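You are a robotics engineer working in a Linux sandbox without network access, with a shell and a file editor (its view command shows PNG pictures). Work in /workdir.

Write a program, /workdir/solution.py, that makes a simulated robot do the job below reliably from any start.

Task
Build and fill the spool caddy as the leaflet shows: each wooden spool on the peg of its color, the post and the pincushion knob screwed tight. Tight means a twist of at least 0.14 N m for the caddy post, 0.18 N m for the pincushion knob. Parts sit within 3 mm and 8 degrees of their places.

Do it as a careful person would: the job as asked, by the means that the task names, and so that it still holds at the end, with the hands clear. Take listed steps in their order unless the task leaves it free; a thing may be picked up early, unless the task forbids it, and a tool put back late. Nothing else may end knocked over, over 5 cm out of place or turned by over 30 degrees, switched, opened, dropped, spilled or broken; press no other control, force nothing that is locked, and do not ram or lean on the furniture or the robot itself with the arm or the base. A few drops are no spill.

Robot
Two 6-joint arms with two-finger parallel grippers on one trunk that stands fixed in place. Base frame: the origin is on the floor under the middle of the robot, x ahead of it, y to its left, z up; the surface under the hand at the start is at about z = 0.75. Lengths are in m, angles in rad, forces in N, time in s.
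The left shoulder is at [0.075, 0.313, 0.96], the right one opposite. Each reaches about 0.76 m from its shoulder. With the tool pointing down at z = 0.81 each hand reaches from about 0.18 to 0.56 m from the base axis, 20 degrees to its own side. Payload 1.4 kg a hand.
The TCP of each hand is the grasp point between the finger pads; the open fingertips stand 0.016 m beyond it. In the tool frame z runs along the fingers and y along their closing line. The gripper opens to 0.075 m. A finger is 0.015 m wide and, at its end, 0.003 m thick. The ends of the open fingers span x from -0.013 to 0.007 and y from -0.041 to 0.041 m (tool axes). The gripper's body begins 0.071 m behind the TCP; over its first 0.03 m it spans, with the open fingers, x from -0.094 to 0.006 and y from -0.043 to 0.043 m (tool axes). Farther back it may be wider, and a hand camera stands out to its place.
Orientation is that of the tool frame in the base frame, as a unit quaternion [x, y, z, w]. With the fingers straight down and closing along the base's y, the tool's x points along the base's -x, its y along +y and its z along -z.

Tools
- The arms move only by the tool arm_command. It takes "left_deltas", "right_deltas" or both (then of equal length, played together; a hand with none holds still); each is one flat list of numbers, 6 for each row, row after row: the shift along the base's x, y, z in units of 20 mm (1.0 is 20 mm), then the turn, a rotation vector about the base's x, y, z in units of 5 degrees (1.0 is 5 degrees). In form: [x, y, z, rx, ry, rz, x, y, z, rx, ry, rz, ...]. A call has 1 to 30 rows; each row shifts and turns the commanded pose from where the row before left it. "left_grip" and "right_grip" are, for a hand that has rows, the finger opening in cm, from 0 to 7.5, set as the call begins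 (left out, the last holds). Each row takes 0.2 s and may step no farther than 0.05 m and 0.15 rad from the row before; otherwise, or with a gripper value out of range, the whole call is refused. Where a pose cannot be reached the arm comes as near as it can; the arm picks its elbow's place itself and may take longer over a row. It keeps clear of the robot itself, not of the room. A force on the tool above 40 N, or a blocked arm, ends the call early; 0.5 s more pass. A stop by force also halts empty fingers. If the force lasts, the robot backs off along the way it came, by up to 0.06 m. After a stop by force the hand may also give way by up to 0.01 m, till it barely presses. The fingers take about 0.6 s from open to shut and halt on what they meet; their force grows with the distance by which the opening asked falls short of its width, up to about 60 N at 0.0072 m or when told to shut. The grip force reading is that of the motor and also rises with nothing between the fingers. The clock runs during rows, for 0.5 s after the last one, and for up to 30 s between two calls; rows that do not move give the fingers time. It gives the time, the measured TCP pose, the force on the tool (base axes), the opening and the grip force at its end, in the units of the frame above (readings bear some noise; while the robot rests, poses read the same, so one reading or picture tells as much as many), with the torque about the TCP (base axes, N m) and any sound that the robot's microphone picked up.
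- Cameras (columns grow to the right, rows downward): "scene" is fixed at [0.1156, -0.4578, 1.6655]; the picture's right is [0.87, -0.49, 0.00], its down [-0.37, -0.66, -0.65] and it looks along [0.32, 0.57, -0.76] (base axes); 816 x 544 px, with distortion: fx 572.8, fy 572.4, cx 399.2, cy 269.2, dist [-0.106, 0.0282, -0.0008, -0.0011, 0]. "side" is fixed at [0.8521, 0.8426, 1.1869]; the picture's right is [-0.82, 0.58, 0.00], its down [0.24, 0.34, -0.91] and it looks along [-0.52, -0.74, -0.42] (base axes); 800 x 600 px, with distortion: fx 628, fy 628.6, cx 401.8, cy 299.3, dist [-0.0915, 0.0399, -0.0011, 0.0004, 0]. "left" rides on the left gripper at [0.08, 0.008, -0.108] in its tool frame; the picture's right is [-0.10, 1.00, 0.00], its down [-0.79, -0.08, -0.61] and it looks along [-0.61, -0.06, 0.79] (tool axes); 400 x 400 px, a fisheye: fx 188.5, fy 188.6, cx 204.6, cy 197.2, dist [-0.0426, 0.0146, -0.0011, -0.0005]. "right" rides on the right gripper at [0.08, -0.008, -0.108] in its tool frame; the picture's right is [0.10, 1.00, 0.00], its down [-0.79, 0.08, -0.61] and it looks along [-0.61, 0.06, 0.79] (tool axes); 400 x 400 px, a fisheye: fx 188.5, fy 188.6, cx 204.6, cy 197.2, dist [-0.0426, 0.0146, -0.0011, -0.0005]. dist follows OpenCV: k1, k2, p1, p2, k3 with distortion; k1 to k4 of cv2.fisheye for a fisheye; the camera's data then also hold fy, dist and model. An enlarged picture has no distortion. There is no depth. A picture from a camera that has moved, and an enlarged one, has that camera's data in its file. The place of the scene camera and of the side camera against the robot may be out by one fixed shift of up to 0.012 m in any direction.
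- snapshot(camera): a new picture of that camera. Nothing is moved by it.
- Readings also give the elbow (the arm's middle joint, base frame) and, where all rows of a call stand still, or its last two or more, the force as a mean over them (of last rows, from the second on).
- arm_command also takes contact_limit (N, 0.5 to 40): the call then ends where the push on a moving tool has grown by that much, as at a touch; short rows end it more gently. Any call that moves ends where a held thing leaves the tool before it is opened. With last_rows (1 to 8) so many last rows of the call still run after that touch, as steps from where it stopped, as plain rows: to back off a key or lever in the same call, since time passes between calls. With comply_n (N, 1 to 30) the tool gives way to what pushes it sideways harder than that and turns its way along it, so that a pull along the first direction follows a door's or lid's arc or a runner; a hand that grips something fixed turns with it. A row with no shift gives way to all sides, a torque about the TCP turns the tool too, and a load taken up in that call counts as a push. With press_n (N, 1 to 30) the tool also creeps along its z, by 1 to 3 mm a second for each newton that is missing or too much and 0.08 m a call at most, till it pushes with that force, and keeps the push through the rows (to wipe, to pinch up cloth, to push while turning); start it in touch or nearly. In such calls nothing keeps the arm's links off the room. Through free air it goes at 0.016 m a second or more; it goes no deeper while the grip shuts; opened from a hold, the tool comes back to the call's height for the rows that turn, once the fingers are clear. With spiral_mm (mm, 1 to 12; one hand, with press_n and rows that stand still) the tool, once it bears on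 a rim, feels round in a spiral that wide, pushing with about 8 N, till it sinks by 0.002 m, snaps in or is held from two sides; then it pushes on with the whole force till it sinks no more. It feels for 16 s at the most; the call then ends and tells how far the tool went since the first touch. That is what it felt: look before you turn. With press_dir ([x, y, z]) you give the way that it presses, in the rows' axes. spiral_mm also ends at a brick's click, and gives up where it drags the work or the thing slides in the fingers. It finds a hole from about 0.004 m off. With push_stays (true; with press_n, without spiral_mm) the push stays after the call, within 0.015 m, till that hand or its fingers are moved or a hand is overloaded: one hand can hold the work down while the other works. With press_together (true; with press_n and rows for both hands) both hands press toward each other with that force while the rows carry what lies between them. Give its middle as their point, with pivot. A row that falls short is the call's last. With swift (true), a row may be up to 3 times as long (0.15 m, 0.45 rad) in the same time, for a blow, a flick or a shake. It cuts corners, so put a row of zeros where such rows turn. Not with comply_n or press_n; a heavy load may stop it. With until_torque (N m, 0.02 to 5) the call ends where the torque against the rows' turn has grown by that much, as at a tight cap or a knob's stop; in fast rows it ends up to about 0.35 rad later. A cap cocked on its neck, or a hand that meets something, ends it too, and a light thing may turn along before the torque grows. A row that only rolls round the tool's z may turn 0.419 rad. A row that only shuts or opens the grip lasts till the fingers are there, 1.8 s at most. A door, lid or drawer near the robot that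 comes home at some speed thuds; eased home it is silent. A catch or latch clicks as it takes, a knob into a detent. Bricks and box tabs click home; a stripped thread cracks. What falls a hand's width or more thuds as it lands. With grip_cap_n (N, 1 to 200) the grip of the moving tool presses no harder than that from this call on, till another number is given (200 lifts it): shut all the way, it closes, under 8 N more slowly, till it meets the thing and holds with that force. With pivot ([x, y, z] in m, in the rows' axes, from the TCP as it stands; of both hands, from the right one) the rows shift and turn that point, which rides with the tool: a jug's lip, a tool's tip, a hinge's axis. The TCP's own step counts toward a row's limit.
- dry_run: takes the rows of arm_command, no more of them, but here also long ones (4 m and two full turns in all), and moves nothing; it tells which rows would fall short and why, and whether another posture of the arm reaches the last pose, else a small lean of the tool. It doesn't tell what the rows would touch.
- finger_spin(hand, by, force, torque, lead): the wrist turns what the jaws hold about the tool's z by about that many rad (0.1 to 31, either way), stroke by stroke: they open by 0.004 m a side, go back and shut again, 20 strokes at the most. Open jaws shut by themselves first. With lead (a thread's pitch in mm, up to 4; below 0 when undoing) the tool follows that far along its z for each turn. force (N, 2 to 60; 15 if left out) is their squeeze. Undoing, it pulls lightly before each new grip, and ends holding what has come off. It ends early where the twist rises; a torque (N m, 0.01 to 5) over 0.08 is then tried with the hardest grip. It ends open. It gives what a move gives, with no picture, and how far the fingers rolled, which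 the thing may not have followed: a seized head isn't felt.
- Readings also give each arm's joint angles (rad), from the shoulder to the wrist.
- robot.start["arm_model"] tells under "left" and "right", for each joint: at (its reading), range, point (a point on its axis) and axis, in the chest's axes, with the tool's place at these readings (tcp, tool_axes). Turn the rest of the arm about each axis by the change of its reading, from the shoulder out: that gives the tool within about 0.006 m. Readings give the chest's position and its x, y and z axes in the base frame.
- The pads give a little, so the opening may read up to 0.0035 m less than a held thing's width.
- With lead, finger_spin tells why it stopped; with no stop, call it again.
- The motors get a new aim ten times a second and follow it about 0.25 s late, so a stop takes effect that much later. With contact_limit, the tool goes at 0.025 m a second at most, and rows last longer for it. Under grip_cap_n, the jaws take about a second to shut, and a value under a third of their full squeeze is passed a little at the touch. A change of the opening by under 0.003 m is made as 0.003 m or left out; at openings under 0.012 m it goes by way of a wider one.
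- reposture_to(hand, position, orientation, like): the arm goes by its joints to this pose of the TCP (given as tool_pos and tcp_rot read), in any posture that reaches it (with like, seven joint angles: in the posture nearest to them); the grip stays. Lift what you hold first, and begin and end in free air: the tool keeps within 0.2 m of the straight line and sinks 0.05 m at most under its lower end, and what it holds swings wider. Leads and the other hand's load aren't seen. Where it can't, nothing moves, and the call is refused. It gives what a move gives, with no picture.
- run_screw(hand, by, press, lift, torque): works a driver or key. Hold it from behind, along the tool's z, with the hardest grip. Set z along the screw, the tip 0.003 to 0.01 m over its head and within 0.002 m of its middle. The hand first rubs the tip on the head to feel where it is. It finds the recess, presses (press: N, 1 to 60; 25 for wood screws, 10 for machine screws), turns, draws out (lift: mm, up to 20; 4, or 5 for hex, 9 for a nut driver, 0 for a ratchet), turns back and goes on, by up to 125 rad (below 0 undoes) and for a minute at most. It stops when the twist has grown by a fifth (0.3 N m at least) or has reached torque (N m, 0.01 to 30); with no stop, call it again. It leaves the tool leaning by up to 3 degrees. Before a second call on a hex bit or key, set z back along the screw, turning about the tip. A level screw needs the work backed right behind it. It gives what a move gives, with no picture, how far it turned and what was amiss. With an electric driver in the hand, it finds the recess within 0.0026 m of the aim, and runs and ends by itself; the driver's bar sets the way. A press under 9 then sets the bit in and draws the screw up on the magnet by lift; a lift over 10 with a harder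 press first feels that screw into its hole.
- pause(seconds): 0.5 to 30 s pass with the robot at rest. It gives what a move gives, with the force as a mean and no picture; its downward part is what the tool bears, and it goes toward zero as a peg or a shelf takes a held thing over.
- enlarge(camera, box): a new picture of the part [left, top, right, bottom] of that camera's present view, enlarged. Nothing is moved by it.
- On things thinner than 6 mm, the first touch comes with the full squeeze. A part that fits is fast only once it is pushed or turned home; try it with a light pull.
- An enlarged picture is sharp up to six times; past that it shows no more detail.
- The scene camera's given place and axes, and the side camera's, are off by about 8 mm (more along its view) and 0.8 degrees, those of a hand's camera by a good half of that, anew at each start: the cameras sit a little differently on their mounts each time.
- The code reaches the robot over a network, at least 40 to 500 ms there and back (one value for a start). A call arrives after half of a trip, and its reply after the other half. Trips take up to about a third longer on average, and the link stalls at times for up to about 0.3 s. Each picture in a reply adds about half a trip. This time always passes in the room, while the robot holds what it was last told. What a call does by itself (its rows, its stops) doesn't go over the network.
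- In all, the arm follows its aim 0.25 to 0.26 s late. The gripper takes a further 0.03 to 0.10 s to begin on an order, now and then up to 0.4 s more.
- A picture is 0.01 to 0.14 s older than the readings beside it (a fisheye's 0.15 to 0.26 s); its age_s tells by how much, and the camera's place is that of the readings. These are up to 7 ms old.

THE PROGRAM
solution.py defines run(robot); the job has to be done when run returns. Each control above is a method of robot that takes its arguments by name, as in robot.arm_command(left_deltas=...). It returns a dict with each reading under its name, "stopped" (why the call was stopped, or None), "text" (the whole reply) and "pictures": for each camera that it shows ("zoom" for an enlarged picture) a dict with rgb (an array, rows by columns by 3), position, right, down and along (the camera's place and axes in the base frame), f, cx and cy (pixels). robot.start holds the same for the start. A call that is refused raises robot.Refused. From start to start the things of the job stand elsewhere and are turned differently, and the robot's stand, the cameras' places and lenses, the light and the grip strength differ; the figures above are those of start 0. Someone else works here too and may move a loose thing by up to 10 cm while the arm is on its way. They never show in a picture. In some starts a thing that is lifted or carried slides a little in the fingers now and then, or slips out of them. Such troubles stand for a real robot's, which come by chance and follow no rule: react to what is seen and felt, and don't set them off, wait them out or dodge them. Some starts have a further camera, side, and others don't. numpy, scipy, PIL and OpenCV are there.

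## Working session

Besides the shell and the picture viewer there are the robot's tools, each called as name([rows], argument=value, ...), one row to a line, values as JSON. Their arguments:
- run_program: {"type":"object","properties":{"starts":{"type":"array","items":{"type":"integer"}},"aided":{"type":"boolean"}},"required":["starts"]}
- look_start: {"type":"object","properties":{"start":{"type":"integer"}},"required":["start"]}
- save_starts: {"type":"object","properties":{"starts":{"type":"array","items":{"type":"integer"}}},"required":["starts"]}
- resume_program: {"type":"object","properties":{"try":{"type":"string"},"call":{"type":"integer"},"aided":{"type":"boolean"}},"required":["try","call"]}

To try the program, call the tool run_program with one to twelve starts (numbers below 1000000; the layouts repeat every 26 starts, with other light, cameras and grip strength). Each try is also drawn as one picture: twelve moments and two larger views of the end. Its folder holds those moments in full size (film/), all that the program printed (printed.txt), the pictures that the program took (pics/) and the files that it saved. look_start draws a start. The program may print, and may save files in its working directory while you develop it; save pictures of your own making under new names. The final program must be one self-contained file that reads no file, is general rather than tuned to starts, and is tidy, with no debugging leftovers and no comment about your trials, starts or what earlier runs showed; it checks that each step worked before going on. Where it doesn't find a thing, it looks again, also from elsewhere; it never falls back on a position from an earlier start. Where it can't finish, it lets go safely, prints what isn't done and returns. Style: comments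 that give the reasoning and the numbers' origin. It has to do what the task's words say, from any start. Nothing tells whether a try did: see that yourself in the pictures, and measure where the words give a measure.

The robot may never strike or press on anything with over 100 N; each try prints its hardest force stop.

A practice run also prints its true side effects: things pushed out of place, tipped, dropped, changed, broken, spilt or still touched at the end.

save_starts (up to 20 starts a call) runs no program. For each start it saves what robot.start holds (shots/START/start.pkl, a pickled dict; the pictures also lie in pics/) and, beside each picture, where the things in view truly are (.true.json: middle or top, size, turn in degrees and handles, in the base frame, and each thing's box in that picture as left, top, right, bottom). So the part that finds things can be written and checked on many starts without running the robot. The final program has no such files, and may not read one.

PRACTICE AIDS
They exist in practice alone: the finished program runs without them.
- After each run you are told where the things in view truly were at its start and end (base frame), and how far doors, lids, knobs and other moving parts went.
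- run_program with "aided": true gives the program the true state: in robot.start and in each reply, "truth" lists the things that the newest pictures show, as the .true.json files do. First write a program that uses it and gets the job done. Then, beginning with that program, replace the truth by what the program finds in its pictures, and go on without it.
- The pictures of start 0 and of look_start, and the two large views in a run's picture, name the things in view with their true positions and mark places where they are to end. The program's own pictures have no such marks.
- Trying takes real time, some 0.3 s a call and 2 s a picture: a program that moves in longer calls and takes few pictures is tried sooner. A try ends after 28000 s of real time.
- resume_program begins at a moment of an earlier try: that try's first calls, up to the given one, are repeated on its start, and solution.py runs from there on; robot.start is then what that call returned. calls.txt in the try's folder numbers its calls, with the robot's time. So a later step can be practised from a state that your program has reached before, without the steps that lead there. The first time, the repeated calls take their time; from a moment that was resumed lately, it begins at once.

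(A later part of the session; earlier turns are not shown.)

```bash
cd /workdir && wc -l src/*.py && cat rec/log.txt | tail -5 && cat src/10_geometry.py src/20_shapes.py
```

```text
   123 src/10_geometry.py
   205 src/20_shapes.py
   196 src/30_vision.py
   182 src/35_finding.py
   237 src/40_arm.py
    41 src/45_calibration.py
   131 src/50_rig.py
   158 src/55_world.py
   328 src/60_planning.py
   260 src/65_lookout.py
   340 src/70_job.py
  2201 total
Setback: the fingers missed the orange spool.
Setback: the fingers missed the orange spool.
Setback: the fingers missed the orange spool.
end of log at 830
027_start14 132
from contextlib import suppress
from dataclasses import dataclass, replace
from functools import cached_property
from itertools import combinations_with_replacement, islice

import cv2
import numpy as np
from scipy.optimize import least_squares
from scipy.spatial.transform import Rotation

MM = 0.001
DEG = np.pi / 180
UP = np.array([0.0, 0.0, 1.0])
TABLE = 0.75        # height of the table top, from the task


class Trouble(Exception):
    """A step did not work out; the caller looks again and retries, or gives up."""


# ---------------------------------------------------------------------------------------------
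# Poses: 4 x 4 matrices in the robot's base frame. Most helpers also take stacks of them.
# ---------------------------------------------------------------------------------------------

def pose(rotation=np.eye(3), position=(0.0, 0.0, 0.0)):
    rotation, position = np.asarray(rotation), np.asarray(position)
    T = np.zeros(np.broadcast_shapes(rotation.shape[:-2], position.shape[:-1]) + (4, 4))
    T[..., :3, :3], T[..., :3, 3], T[..., 3, 3] = rotation, position, 1.0
    return T


def shift(x=0.0, y=0.0, z=0.0):
    return pose(position=np.stack(np.broadcast_arrays(x, y, z), -1))


def turn(axis, angle):
    """Rotation about the x, y or z axis (0, 1, 2)."""
    T = pose(position=np.zeros(np.shape(angle) + (3,)))
    i, j = (axis + 1) % 3, (axis + 2) % 3
    T[..., i, i] = T[..., j, j] = np.cos(angle)
    T[..., j, i], T[..., i, j] = np.sin(angle), -np.sin(angle)
    return T


def inverse(T):
    back = np.swapaxes(T[..., :3, :3], -1, -2)
    return pose(back, -(back @ T[..., :3, 3:])[..., 0])


def carry(T, points):
    """Points (n x 3) given in the frame T, in the frame that T is given in."""
    return points @ np.swapaxes(T[..., :3, :3], -1, -2) + T[..., None, :3, 3]


def nudged(T, step):
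    """T shifted by step[:3] and turned about its own origin by the rotation vector step[3:]."""
    spin = Rotation.from_rotvec(step[..., 3:].reshape(-1, 3)).as_matrix().reshape(step.shape[:-1] + (3, 3))
    return pose(spin @ T[..., :3, :3], T[..., :3, 3] + step[..., :3])


def between(A, B):
    """The step that nudges A to B."""
    move, spin = B[..., :3, 3] - A[..., :3, 3], B[..., :3, :3] @ np.swapaxes(A[..., :3, :3], -1, -2)
    return np.concatenate([move, Rotation.from_matrix(spin.reshape(-1, 3, 3)).as_rotvec().reshape(move.shape)], -1)


def length(v):
    return np.linalg.norm(v, axis=-1)


def unit(v):
    return v / (length(v)[..., None] + 1e-12)


def wrap(angle, period=2 * np.pi):
    return (angle + period / 2) % period - period / 2


def yaw_of(T):
    return np.arctan2(T[..., 1, 0], T[..., 0, 0])


def tilt_of(T):
    return np.arccos(np.clip(T[..., 2, 2], -1, 1))


def heading_of(v):
    return np.arctan2(v[..., 1], v[..., 0])


def on_table(T):
    """T set level on the table; its place and yaw stay."""
    return shift(*T[:2, 3], TABLE) @ turn(2, yaw_of(T))


def lowered(T, eye, by):
    """T moved along the line of sight from eye till it is lower by so much."""
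    sight = T[:3, 3] - eye
    return pose(position=sight * by / max(-sight[2], 0.01)) @ T


def about(point, T):
    """The motion T, made about this point in place of the origin."""
    return pose(position=point) @ T @ pose(position=-point)


def grid(*axes):
    """All combinations of the given values, as one flat array for each."""
    return [values.ravel() for values in np.meshgrid(*axes, indexing='ij')]


def ball(centre, radius):
    """Points that span a ball."""
    return centre + radius * np.r_[np.eye(3), -np.eye(3)]


def tool_facing(heading, pitch):
    """Fingers closing level, and leaning by pitch from straight down toward heading.

    The hand camera is then on the side away from heading.
    """
    return turn(2, heading) @ turn(1, np.pi - np.asarray(pitch))


# ---------------------------------------------------------------------------------------------
# The kit. Every piece is made of turned bodies. Their profiles (radius and height in mm, from
# the foot up) were measured in enlarged pictures and are good to about 0.1 mm.
# ---------------------------------------------------------------------------------------------

class Shape:
    """Turned bodies with parallel axes: (x, y, [(radius, height, finish of the face up to there)])."""

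    def __init__(self, *bodies):
        self.bodies, faces, rings, finish = bodies, [], [], []
        for x, y, profile in bodies:
            first = len(faces)
            for a, b in zip(profile, profile[1:]):
                faces.append((x, y, a[0], a[1], b[0], b[1]))
                finish.append(b[2])
            last = len(faces) - 1
            rings += [(x, y, p[0], p[1], max(first + i - 1, first), min(first + i, last))
                      for i, p in enumerate(profile) if p[0] > 0]
        self.faces = np.array(faces) * MM
        self.rings, self.ring_faces = np.array(rings)[:, :4] * MM, np.array(rings)[:, 4:].astype(int)
        run = self.faces[:, 4:] - self.faces[:, 2:4]
        self.widths, self.normals = length(run), unit(run)[:, ::-1] * [1, -1]
        a, b = self.ring_faces.T
        self.finish = finish = np.array(finish)
        # A ring that is no outline shows well where the finish changes, faintly at a crease.
        creased = (self.normals[a] * self.normals[b]).sum(1) < 0.5
        self.ring_shows = np.where((finish[a] != finish[b]) | (a == b), 1.0, 0.3 * creased)
        self.height = self.rings[:, 3].max()
        self.radius = (length(self.rings[:, :2]) + self.rings[:, 2]).max()
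        self.span = np.hypot(self.radius, self.height / 2)
        c, s = np.cos(np.arange(16) * np.pi / 8), np.sin(np.arange(16) * np.pi / 8)
        self.rims = np.vstack([np.c_[x + r * c, y + r * s, z + 0 * c] for x, y, r, z in self.rings])

    def middle(self, T):
        return T[..., :3, 3] + T[..., :3, 2] * self.height / 2

    def placed(self, middle, heading=0.0, tilt=0.0):
        """The pose that has its middle there and its axis leaning by tilt toward heading."""
        return pose(position=middle) @ turn(2, heading) @ turn(1, tilt) @ shift(z=-self.height / 2)

    def around(self, T, margin):
        """Points that span the shape and a margin."""
        return ball(self.middle(T), self.span + margin)

    def moved(self, dx, dy, dz):
        """Its bodies, shifted (mm), to be built into another shape."""
        return [(x + dx, y + dy, [(r, z + dz, *finish) for r, z, *finish in profile]) for x, y, profile in self.bodies]

    def cast(self, eye, rays):
        """For each ray eye + t * ray: t and the face of its first hit (inf and -1 for a miss)."""
        x, y, r0, z0, r1, z1 = self.faces.T
        ex, ey = eye[0] - x, eye[1] - y
        dx, dy, dz = rays.T[..., None]
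        flat = z1 == z0
        slope = (r1 - r0) / np.where(flat, 1, z1 - z0)
        r = r0 + slope * (eye[2] - z0)
        a, b = dx * dx + dy * dy - (slope * dz) ** 2, ex * dx + ey * dy - r * slope * dz
        with np.errstate(all='ignore'):
            t = (z0 - eye[2]) / dz
            off = np.hypot(ex + t * dx, ey + t * dy)
            hit = np.where(flat & (t > 0) & ((off - r0) * (off - r1) <= 0), t, np.inf)
            root = np.sqrt(b * b - a * (ex * ex + ey * ey - r * r))
            for t in ((-b - root) / a, (-b + root) / a):
                z = eye[2] + t * dz
                hit = np.where(~flat & (t > 0) & (t < hit) & ((z - z0) * (z - z1) <= 0), t, hit)
        t = hit.min(1)
        return t, np.where(np.isfinite(t), hit.argmin(1), -1)

    def edges(self, eye, spacing):
        """Points, tangents and weights of the edges that show from eye."""
        def spread(counts):
            owner = np.repeat(np.arange(len(counts)), counts)
            return owner, (np.arange(len(owner)) - (np.cumsum(counts) - counts)[owner] + 0.5) / counts[owner]

        ring, part = spread(np.clip(2 * np.pi * self.rings[:, 2] / spacing, 10, 160).astype(int))
        x, y, r, z = self.rings[ring].T
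        c, s = np.cos(2 * np.pi * part), np.sin(2 * np.pi * part)
        points, tangents = np.c_[x + r * c, y + r * s, z], np.c_[-s, c, 0 * c]
        sight = eye - points
        sight = np.c_[sight[:, 0] * c + sight[:, 1] * s, sight[:, 2]]
        front = (self.normals[self.ring_faces[ring]] * sight[:, None]).sum(2) > 0
        weights = np.where(front[:, 0] != front[:, 1], 1.0, front[:, 0] * self.ring_shows[ring])

        # The two straight outlines of each cone or cylinder face.
        counts = np.maximum(1, np.round(self.widths / spacing)).astype(int) * (self.normals[:, 0] > 0.05)
        face, part = spread(counts)
        x, y, r0, z0, r1, z1 = self.faces[face].T
        graze = (r0 - self.normals[face, 1] / self.normals[face, 0] * (eye[2] - z0)) / np.hypot(eye[0] - x, eye[1] - y)
        for side in (-1, 1):
            angle = np.arctan2(eye[1] - y, eye[0] - x) + side * np.arccos(np.clip(graze, -1, 1))
            c, s, r = np.cos(angle), np.sin(angle), r0 + part * (r1 - r0)
            points = np.r_[points, np.c_[x + r * c, y + r * s, z0 + part * (z1 - z0)]]
            tangents = np.r_[tangents, unit(np.c_[(r1 - r0) * c, (r1 - r0) * s, z1 - z0])]
            weights = np.r_[weights, np.minimum(1, self.widths[face] / spacing) * (np.abs(graze) < 1)]
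        points, tangents, weights = points[weights > 0], tangents[weights > 0], weights[weights > 0]
        open_ = (1 - self.cast(eye, points - eye)[0]) * length(points - eye) < 0.6 * MM
        return points[open_], tangents[open_], weights[open_]


# The leaflet's view from above: red in front, then these against the clock.
PEG_COLOURS = ('red', 'orange', 'yellow', 'green', 'blue', 'purple', 'white')
PEGS = {colour: 66.0 * np.array([np.sin(2 * np.pi * i / 7), -np.cos(2 * np.pi * i / 7)])
        for i, colour in enumerate(PEG_COLOURS)}
PINS = [39.0 * np.array([np.cos(angle), np.sin(angle)]) for angle in np.array([45, 135, 225, -45]) * DEG]

BASE = Shape(
    (0, 0, [(0, -1), (83, -1, 'walnut'), (87.4, 3.4, 'walnut'), (87.75, 13.4, 'walnut'), (83.95, 20, 'walnut'),
            (0, 20, 'walnut')]),
    (0, 0, [(2.5, 20), (2.5, 32.8, 'steel'), (1.9, 33.8, 'steel'), (0, 33.8, 'steel')]),
    *[(*PEGS[colour], [(16.47, 20.1), (2.93, 20.1, colour), (2.93, 48.4, 'beech'), (2.45, 49.4, 'beech'),
                       (0, 49.4, 'beech')]) for colour in PEG_COLOURS])
POST = Shape((0, 0, [(0, 14), (3.2, 14, 'hole'), (3.2, 0, 'hole'), (14.92, 0, 'walnut'), (14.92, 14.85, 'walnut'),
                     (9, 20.1, 'walnut'), (11.97, 26.7, 'walnut'), (11.97, 57.5, 'walnut'), (9.1, 65.65, 'walnut'),
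                     (13.92, 73.6, 'walnut'), (13.92, 79.7, 'walnut'), (2.95, 79.7, 'walnut'), (2.95, 108.4, 'steel'),
                     (2.1, 109.6, 'steel'), (0, 109.6, 'steel')]))
TIER = Shape(
    (0, 0, [(3.27, 0), (52.9, 0, 'walnut'), (52.9, 6.4, 'walnut'), (52.5, 6.8, 'walnut'), (13.33, 6.8, 'walnut'),
            (13.33, 17.7, 'walnut'), (3.27, 17.7, 'walnut'), (3.27, 0, 'hole')]),
    *[(*pin, [(2.7, 6.8), (2.7, 19.2, 'beech'), (1.7, 20.8, 'beech'), (0, 20.8, 'beech')]) for pin in PINS])
KNOB = Shape((0, 0, [(0, 12), (3.2, 12, 'hole'), (3.2, 0, 'hole'), (15.8, 0, 'walnut'), (15.8, 13, 'walnut'),
                     (22.95, 17.7, 'walnut'), (22.95, 27.7, 'walnut'), (21.7, 31.7, 'cushion'), (19.75, 35.8, 'cushion'),
                     (14.4, 40.6, 'cushion'), (7.3, 43.8, 'cushion'), (0, 44.7, 'cushion')]))
THIMBLE = Shape((0, 0, [(0, 19), (6.3, 17, 'brass'), (8.4, 0, 'brass'), (9.55, 0, 'brass'), (9.55, 1.95, 'brass'),
                        (8.88, 3.3, 'brass'), (7.14, 17.6, 'brass'), (5, 20.85, 'brass'), (0, 20.85, 'brass')]))
BOBBIN = Shape((0, 0, [(3.1, 0), (10.29, 0, 'steel'), (10.29, 1.05, 'steel'), (9.39, 1.05, 'steel'), (9.39, 10.5, 'pink'),
                       (10.29, 10.5, 'steel'), (10.29, 11.55, 'steel'), (3.1, 11.55, 'steel'), (3.1, 0, 'hole')]))

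# What a held part is lined up with, once the post is in the base and the tier on the post.
BASE_WITH_POST = Shape(*BASE.bodies, *POST.moved(0, 0, 20))
TIER_WITH_STUD = Shape(*TIER.bodies, *POST.moved(0, 0, -79.7))


def spool_shape(colour):
    return Shape((0, 0, [(3.5, 0), (4.8, 0, 'beech'), (12.42, 0, colour), (14.5, 0, 'beech'), (14.86, 0.35, 'beech'),
                         (14.86, 2.3, 'beech'), (12.3, 5.1, 'beech'), (14.04, 5.1, colour), (14.04, 35.1, colour),
                         (12.3, 35.1, colour), (14.86, 37.9, 'beech'), (14.86, 39.85, 'beech'), (14.5, 40.2, 'beech'),
                         (12.42, 40.2, 'beech'), (4.8, 40.2, colour), (3.5, 40.2, 'beech'), (3.5, 0, 'hole')]))


@dataclass(eq=False)
class Kind:
    name: str
    shape: Shape
    colour: str                 # the finish by which it is spotted
    bulk: list                  # cylinders that hold it: (x, y, radius, from, to), in mm
    grips: list = ()            # where the pads may take it, best first: (height, width), in mm
    girth: float = 0.0          # what the open fingers have to pass, in mm
    either_end: bool = False    # it is the same upside down
    support: float = 0.5        # share of its edges that a true sighting shows at least


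# Grip heights keep the fingertips, which reach 8 mm below the pads' middle, off what the part
# stands on. Walnut on walnut and steel on the grey table show few edges, hence the lower shares.
BASE_KIND = Kind('caddy base', BASE, 'walnut', [(0, 0, 88, 0, 19), (0, 0, 2.5, 20, 34)]
                 + [(*peg, 3, 20, 49.4) for peg in PEGS.values()])
POST_KIND = Kind('caddy post', POST, 'walnut', [(0, 0, 15, 0, 18), (0, 0, 12, 18, 70), (0, 0, 14, 70, 80), (0, 0, 3, 80, 110)],
                 [(48, 24), (35, 24), (76, 27.8)], 30)
TIER_KIND = Kind('upper tier', TIER, 'walnut', [(0, 0, 53, 0, 5.8), (0, 0, 13.3, 6.8, 17.7)]
                 + [(*pin, 2.7, 6.8, 20.8) for pin in PINS], [(16.3, 26.7)], 26.7, support=0.45)
KNOB_KIND = Kind('pincushion knob', KNOB, 'cushion', [(0, 0, 16, 0, 15), (0, 0, 23, 15, 33), (0, 0, 18, 33, 44)],
                 [(24, 45.9)], 46, support=0.35)
BOBBIN_KIND = Kind('bobbin', BOBBIN, 'pink', [(0, 0, 10.3, 0, 11.6)], [(9.5, 20.6)], 20.6, True, 0.4)
THIMBLE_KIND = Kind('thimble', THIMBLE, 'brass', [(0, 0, 9.5, 0, 4), (0, 0, 8.5, 4, 20.9)], [(12, 16.2), (10, 16.8)], 19)
SPOOL_KINDS = {colour: Kind(f'{colour} spool', spool_shape(colour), colour, [(0, 0, 14.9, 0, 40.2)],
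                            [(27, 29.2), (20, 28.6), (34, 29.7)], 29.7, True) for colour in PEG_COLOURS}


class Outline:
    """Straight edges, as lines through lists of corners."""

    def __init__(self, *outlines):
        self.outlines = outlines

    def edges(self, eye, spacing):
        points, tangents = [], []
        for outline in self.outlines:
            for a, b in zip(outline, outline[1:]):
                count = int(np.clip(length(b - a) / spacing, 3, 14))
                points.append(a + np.linspace(0.15, 0.85, count)[:, None] * (b - a))
                tangents.append(np.tile(unit(b - a), (count, 1)))
        points = np.vstack(points)
        return points, np.vstack(tangents), np.ones(len(points))


SQUARE = np.array([(1, 1, 0), (1, -1, 0), (-1, -1, 0), (-1, 1, 0), (1, 1, 0)])

# The two square boards that parts come on. The larger one has three short pins along one side.
BOARD_HALVES, BOARD_HEIGHT = (0.095, 0.105), 0.009
BOARD_PINS = shift(np.array([-0.071, -0.021, 0.029]), -0.059, BOARD_HEIGHT)

# The leaflet: an A3 sheet that leans back on a stand.
SHEET = shift(z=0.0045) @ turn(1, -60 * DEG) @ shift(x=0.15)      # its middle, from that of its foot
SHEET_HALF = np.array([0.15, 0.21, 0.0])
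SHEET_CORNERS = SQUARE * SHEET_HALF
LEAFLET = Outline(carry(SHEET, SHEET_CORNERS))

# A finger's outline as the hand's own camera sees it, in the tool frame (mm, y from the pad):
# along the straight edge to the tip, and back along the flared edge.
FINGER = np.array([(6.7, 19.4, -40.9), (6.0, 7.82, -12.4), (5.9, 3.02, 14.1), (6.0, 2.04, 15.1),
                   (4.57, 0.25, 16.05), (-8.94, -0.07, 12.15), (-34.7, 0.8, -20.9)]) * MM


def both_fingers(points, opening):
    return [(points + [0, opening / 2, 0]) * [1, side, 1] for side in (-1, 1)]
```

```bash
cd /workdir && cat src/30_vision.py
```

```text
# ---------------------------------------------------------------------------------------------
# Measuring in pictures: a shape's edges are projected and pulled onto the edges in the picture.
# ---------------------------------------------------------------------------------------------

# Colours as log(red / green) and log(green / blue), which light and shade hardly change. Each finish
# lies near a line from its glossy or pale look to its full one: (one end, other end, scatter).
TINTS = {'white': ((-0.02, 0.0), (0.06, 0.12), 0.05), 'board': ((0.13, 0.17), (0.2, 0.31), 0.04),
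         'beech': ((0.2, 0.33), (0.32, 0.53), 0.06), 'walnut': ((0.2, 0.1), (0.43, 0.36), 0.05),
         'red': ((0.85, 0.02), (1.15, 0.04), 0.12), 'cushion': ((0.55, 0.01), (1.0, -0.03), 0.08),
         'pink': ((0.42, -0.13), (0.53, 0.0), 0.07), 'orange': ((0.55, 0.54), (0.68, 0.85), 0.1),
         'yellow': ((0.18, 0.95), (0.27, 1.4), 0.13), 'brass': ((0.2, 0.62), (0.33, 0.95), 0.09),
         'green': ((-0.65, 0.52), (-0.45, 0.45), 0.13), 'blue': ((-0.4, -0.6), (-0.2, -0.4), 0.12),
         'purple': ((0.32, -0.58), (0.37, -0.4), 0.11)}


class View:
    """An enlarged (undistorted) picture and the pose T of the camera that took it."""

    def __init__(self, picture, T):
        self.rgb, self.f, self.T = picture['rgb'], picture['f'], T
        self.centre = np.array([picture['cx'], picture['cy']])
        self.size = np.array(self.rgb.shape[1::-1])
        self.smooth = cv2.GaussianBlur(self.rgb.astype(np.float32), (0, 0), 0.7)
        self.covered = np.zeros(self.rgb.shape[:2], np.float32)     # 1 where something is in the way
        self.maps = {}

    @cached_property
    def tint(self):
        return -np.diff(np.log(self.smooth + 12), axis=2)       # the 12 keeps grain in the dark from counting

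    def likeness(self, finish):
        """For each pixel, from 0 to 1, how well its colour fits this finish."""
        if finish not in self.maps:
            pale, full, scatter = (np.float32(value) for value in TINTS[finish])
            along = np.clip((self.tint - pale) @ (full - pale) / ((full - pale) @ (full - pale)), 0, 1)
            self.maps[finish] = np.exp(-0.5 * (length(self.tint - pale - along[..., None] * (full - pale)) / scatter) ** 2)
        return self.maps[finish]

    def blurred(self, sigma):
        if sigma not in self.maps:
            self.maps[sigma] = cv2.GaussianBlur(self.smooth, (0, 0), sigma)
        return self.maps[sigma]

    @property
    def eye(self):
        return self.T[:3, 3]

    def project(self, points):
        local = (points - self.eye) @ self.T[:3, :3]
        return self.f * local[..., :2] / np.maximum(local[..., 2:], 0.01) + self.centre

    def scale(self, point):
        """Pixels to the metre at this point."""
        return self.f / max((point - self.eye) @ self.T[:3, 2], 0.01)

    def rays(self, pixels):
        return np.concatenate([(pixels - self.centre) / self.f, np.ones_like(pixels[..., :1])], -1) @ self.T[:3, :3].T

    def on_level(self, pixels, z):
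        rays = self.rays(pixels)
        return self.eye + rays * (z - self.eye[2]) / np.minimum(rays[..., 2:], -1e-3)

    def shows(self, pixels):
        inside = ((pixels > 3) & (pixels < self.size - 4)).all(-1)
        return inside & (sample(self.covered, pixels) < 0.5)

    def cover(self, points, margin=2):
        """Marks the convex hull of these points as out of sight."""
        hull = cv2.convexHull(np.clip(self.project(points), -5000, 5000).astype(np.int32))
        cv2.fillConvexPoly(self.covered, hull, 1.0)
        cv2.polylines(self.covered, [hull], True, 1.0, 2 * margin + 1)


def sample(image, pixels):
    """Bilinear samples of a picture at any array of (column, row)."""
    flat = pixels.reshape(-1, 2).astype(np.float32)
    rows = np.zeros((len(flat) // 1024 + 1, 1024, 2), np.float32)     # remap takes no long rows
    rows.reshape(-1, 2)[:len(flat)] = flat
    values = cv2.remap(image, rows, None, cv2.INTER_LINEAR, borderMode=cv2.BORDER_REPLICATE)
    return values.reshape((-1,) + image.shape[2:])[:len(flat)].reshape(pixels.shape[:-1] + image.shape[2:])


def in_front(eye, points, others):
    """Which points are hidden from eye by one of the (shape, pose) in others."""
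    hidden = np.zeros(len(points), bool)
    reach = length(points - eye)
    rays = (points - eye) / reach[:, None]
    for shape, T in others:
        near = ~hidden & (length(np.cross(rays, shape.middle(T) - eye)) < shape.span)
        if near.any():
            hidden[near] = shape.cast((eye - T[:3, 3]) @ T[:3, :3], rays[near] @ T[:3, :3])[0] < reach[near] - 0.6 * MM
    return hidden


def visible_edges(view, shape, T, others=(), spacing=6):
    """Edge points about spacing pixels apart: places, pixels, normals in the picture, weights."""
    eye = (view.eye - T[:3, 3]) @ T[:3, :3]
    points, tangents, weights = shape.edges(eye, spacing * length(eye) / view.f)
    points, tangents = carry(T, points), tangents @ T[:3, :3].T
    pixels = view.project(points)
    along = unit(view.project(points + 1e-4 * tangents) - pixels)
    seen = view.shows(pixels)
    seen[seen] = ~in_front(view.eye, points[seen], others)
    return points[seen], pixels[seen], (along[:, ::-1] * [-1, 1])[seen], weights[seen]


def edge_offsets(view, pixels, normals, reach):
    """How far along each normal the nearest clear edge lies (pixels), and how clear it is (0 to 1)."""
    steps = np.arange(-reach - 1, reach + 1.01, 0.5)
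    across = pixels[:, None] + steps[:, None] * normals[:, None]
    along = (normals[:, ::-1] * [-1, 1])[:, None]
    profile = sum(sample(view.smooth, across + k * along) for k in (-1.5, 0, 1.5)) / 3
    slope = length(profile[:, 2:] - profile[:, :-2])
    before, peak, after, steps = slope[:, :-2], slope[:, 1:-1], slope[:, 2:], steps[2:-2]
    appeal = ((peak >= after) & (peak > before)) * np.minimum(peak, 25) * np.exp(-0.5 * (steps / (0.6 * reach)) ** 2)
    best = np.arange(len(pixels)), appeal.argmax(1)
    before, peak, after = before[best], peak[best], after[best]
    fine = 0.25 * np.clip((before - after) / np.minimum(before - 2 * peak + after, -1e-6), -1, 1)
    # Grain makes slopes of up to 3 grey levels a pixel; from 15 on an edge is beyond doubt.
    return steps[best[1]] + fine, np.clip((peak - 3) / 12, 0, 1) * (appeal[best] > 0)


def doubt(position, angle):
    """The information matrix of a pose known to about so many m and rad (one figure or three each)."""
    return np.diag(np.r_[np.broadcast_to(position, 3), np.broadcast_to(angle, 3)] ** -2.0)


class Fit:
    """The pose T of one rigid thing that best explains its edges in one or more views.

    sights is a list of (view, shape); prior is what is known about the guess beforehand.
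    support is the share of the edges in sight that were found, seen is their number.
    """

    def __init__(self, sights, guess, prior, others=(), reaches=(10, 6, 4, 2.5, 2)):
        self.T, self.information, self.support, self.seen = guess, prior, 0.0, 0.0
        for reach in reaches:
            rows = [self.measure(view, shape, others, reach) for view, shape in sights]
            change, offsets, weights, clear = (np.concatenate(column) for column in zip(*rows))
            self.seen = weights.sum()
            if self.seen < 3:
                return
            back, step = between(self.T, guess), np.zeros(6)
            for k in range(6):
                # Wrong edges lose their say as the tolerance shrinks. Neighbouring points err
                # together, so each counts as if it were good to one pixel only.
                tolerance = max(0.35, 0.15 * reach, 0.5 * reach * 0.6 ** k)
                say = weights * clear / (1 + ((offsets - change @ step) / tolerance) ** 2)
                self.information = change.T @ (change * say[:, None]) + prior
                step = np.linalg.solve(self.information, change.T @ (say * offsets) + prior @ back)
            self.T = nudged(self.T, step)
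        self.support = (weights * clear * (np.abs(offsets - change @ step) < 0.8)).sum() / self.seen

    def measure(self, view, shape, others, reach):
        points, pixels, normals, weights = visible_edges(view, shape, self.T, others)
        offsets, clear = edge_offsets(view, pixels, normals, reach)
        local = (points - view.eye) @ view.T[:3, :3]
        by_shift = np.c_[normals, -(normals * local[:, :2]).sum(1) / local[:, 2]] * view.f / local[:, 2:] @ view.T[:3, :3].T
        return np.c_[by_shift, np.cross(points - self.T[:3, 3], by_shift)], offsets, weights, clear


def colour_spots(view, shape, T, others=()):
    """Pixels spread over what shows of a shape, listed by the finish that should be seen there."""
    outline = view.project(carry(T, shape.rims))
    pixels = np.stack(grid(*np.linspace(outline.min(0), outline.max(0), 18)[1:-1].T), -1)
    rays = view.rays(pixels)
    depth, face = shape.cast((view.eye - T[:3, 3]) @ T[:3, :3], rays @ T[:3, :3])
    seen = (face >= 0) & view.shows(pixels)
    seen[seen] = ~in_front(view.eye, view.eye + rays[seen] * depth[seen, None], others)
    finish = np.where(seen, shape.finish[face], '')
    return {name: pixels[finish == name] for name in TINTS if name in finish}


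def slide(view, shape, T, radius, others=(), stride=None):
    """T moved across the line of sight by up to radius (m), to where edges and colours agree best.

    Also gives that agreement, from 0 to 1. stride is the search's step in pixels.
    """
    scale = view.scale(T[:3, 3])
    stride = stride or max(1.5, round(radius * scale / 7) / 2)
    _, pixels, normals, weights = visible_edges(view, shape, T, others, spacing=max(6, 2 * stride))
    if not len(pixels):
        return T, 0.0
    count = int(radius * scale / stride) + 1
    moves = np.stack(grid(*[stride * np.arange(-count, count + 1)] * 2), -1)
    moves = moves[length(moves) <= stride * count][:, None]
    blurred = view.blurred(0.8 * stride)
    rise = length(sample(blurred, pixels + moves + stride * normals) - sample(blurred, pixels + moves - stride * normals))
    agreement = np.sqrt(np.minimum(rise / 60, 1)) @ weights / weights.sum()
    spots = colour_spots(view, shape, T, others) if isinstance(shape, Shape) else None
    if spots:
        likeness = np.hstack([sample(view.likeness(finish), at + moves) for finish, at in spots.items()])
        agreement = 0.65 * agreement + 0.35 * likeness.mean(1)
    best = moves[agreement.argmax(), 0]
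    return pose(T[:3, :3], T[:3, 3] + view.T[:3, :2] @ best / scale), agreement.max()
```

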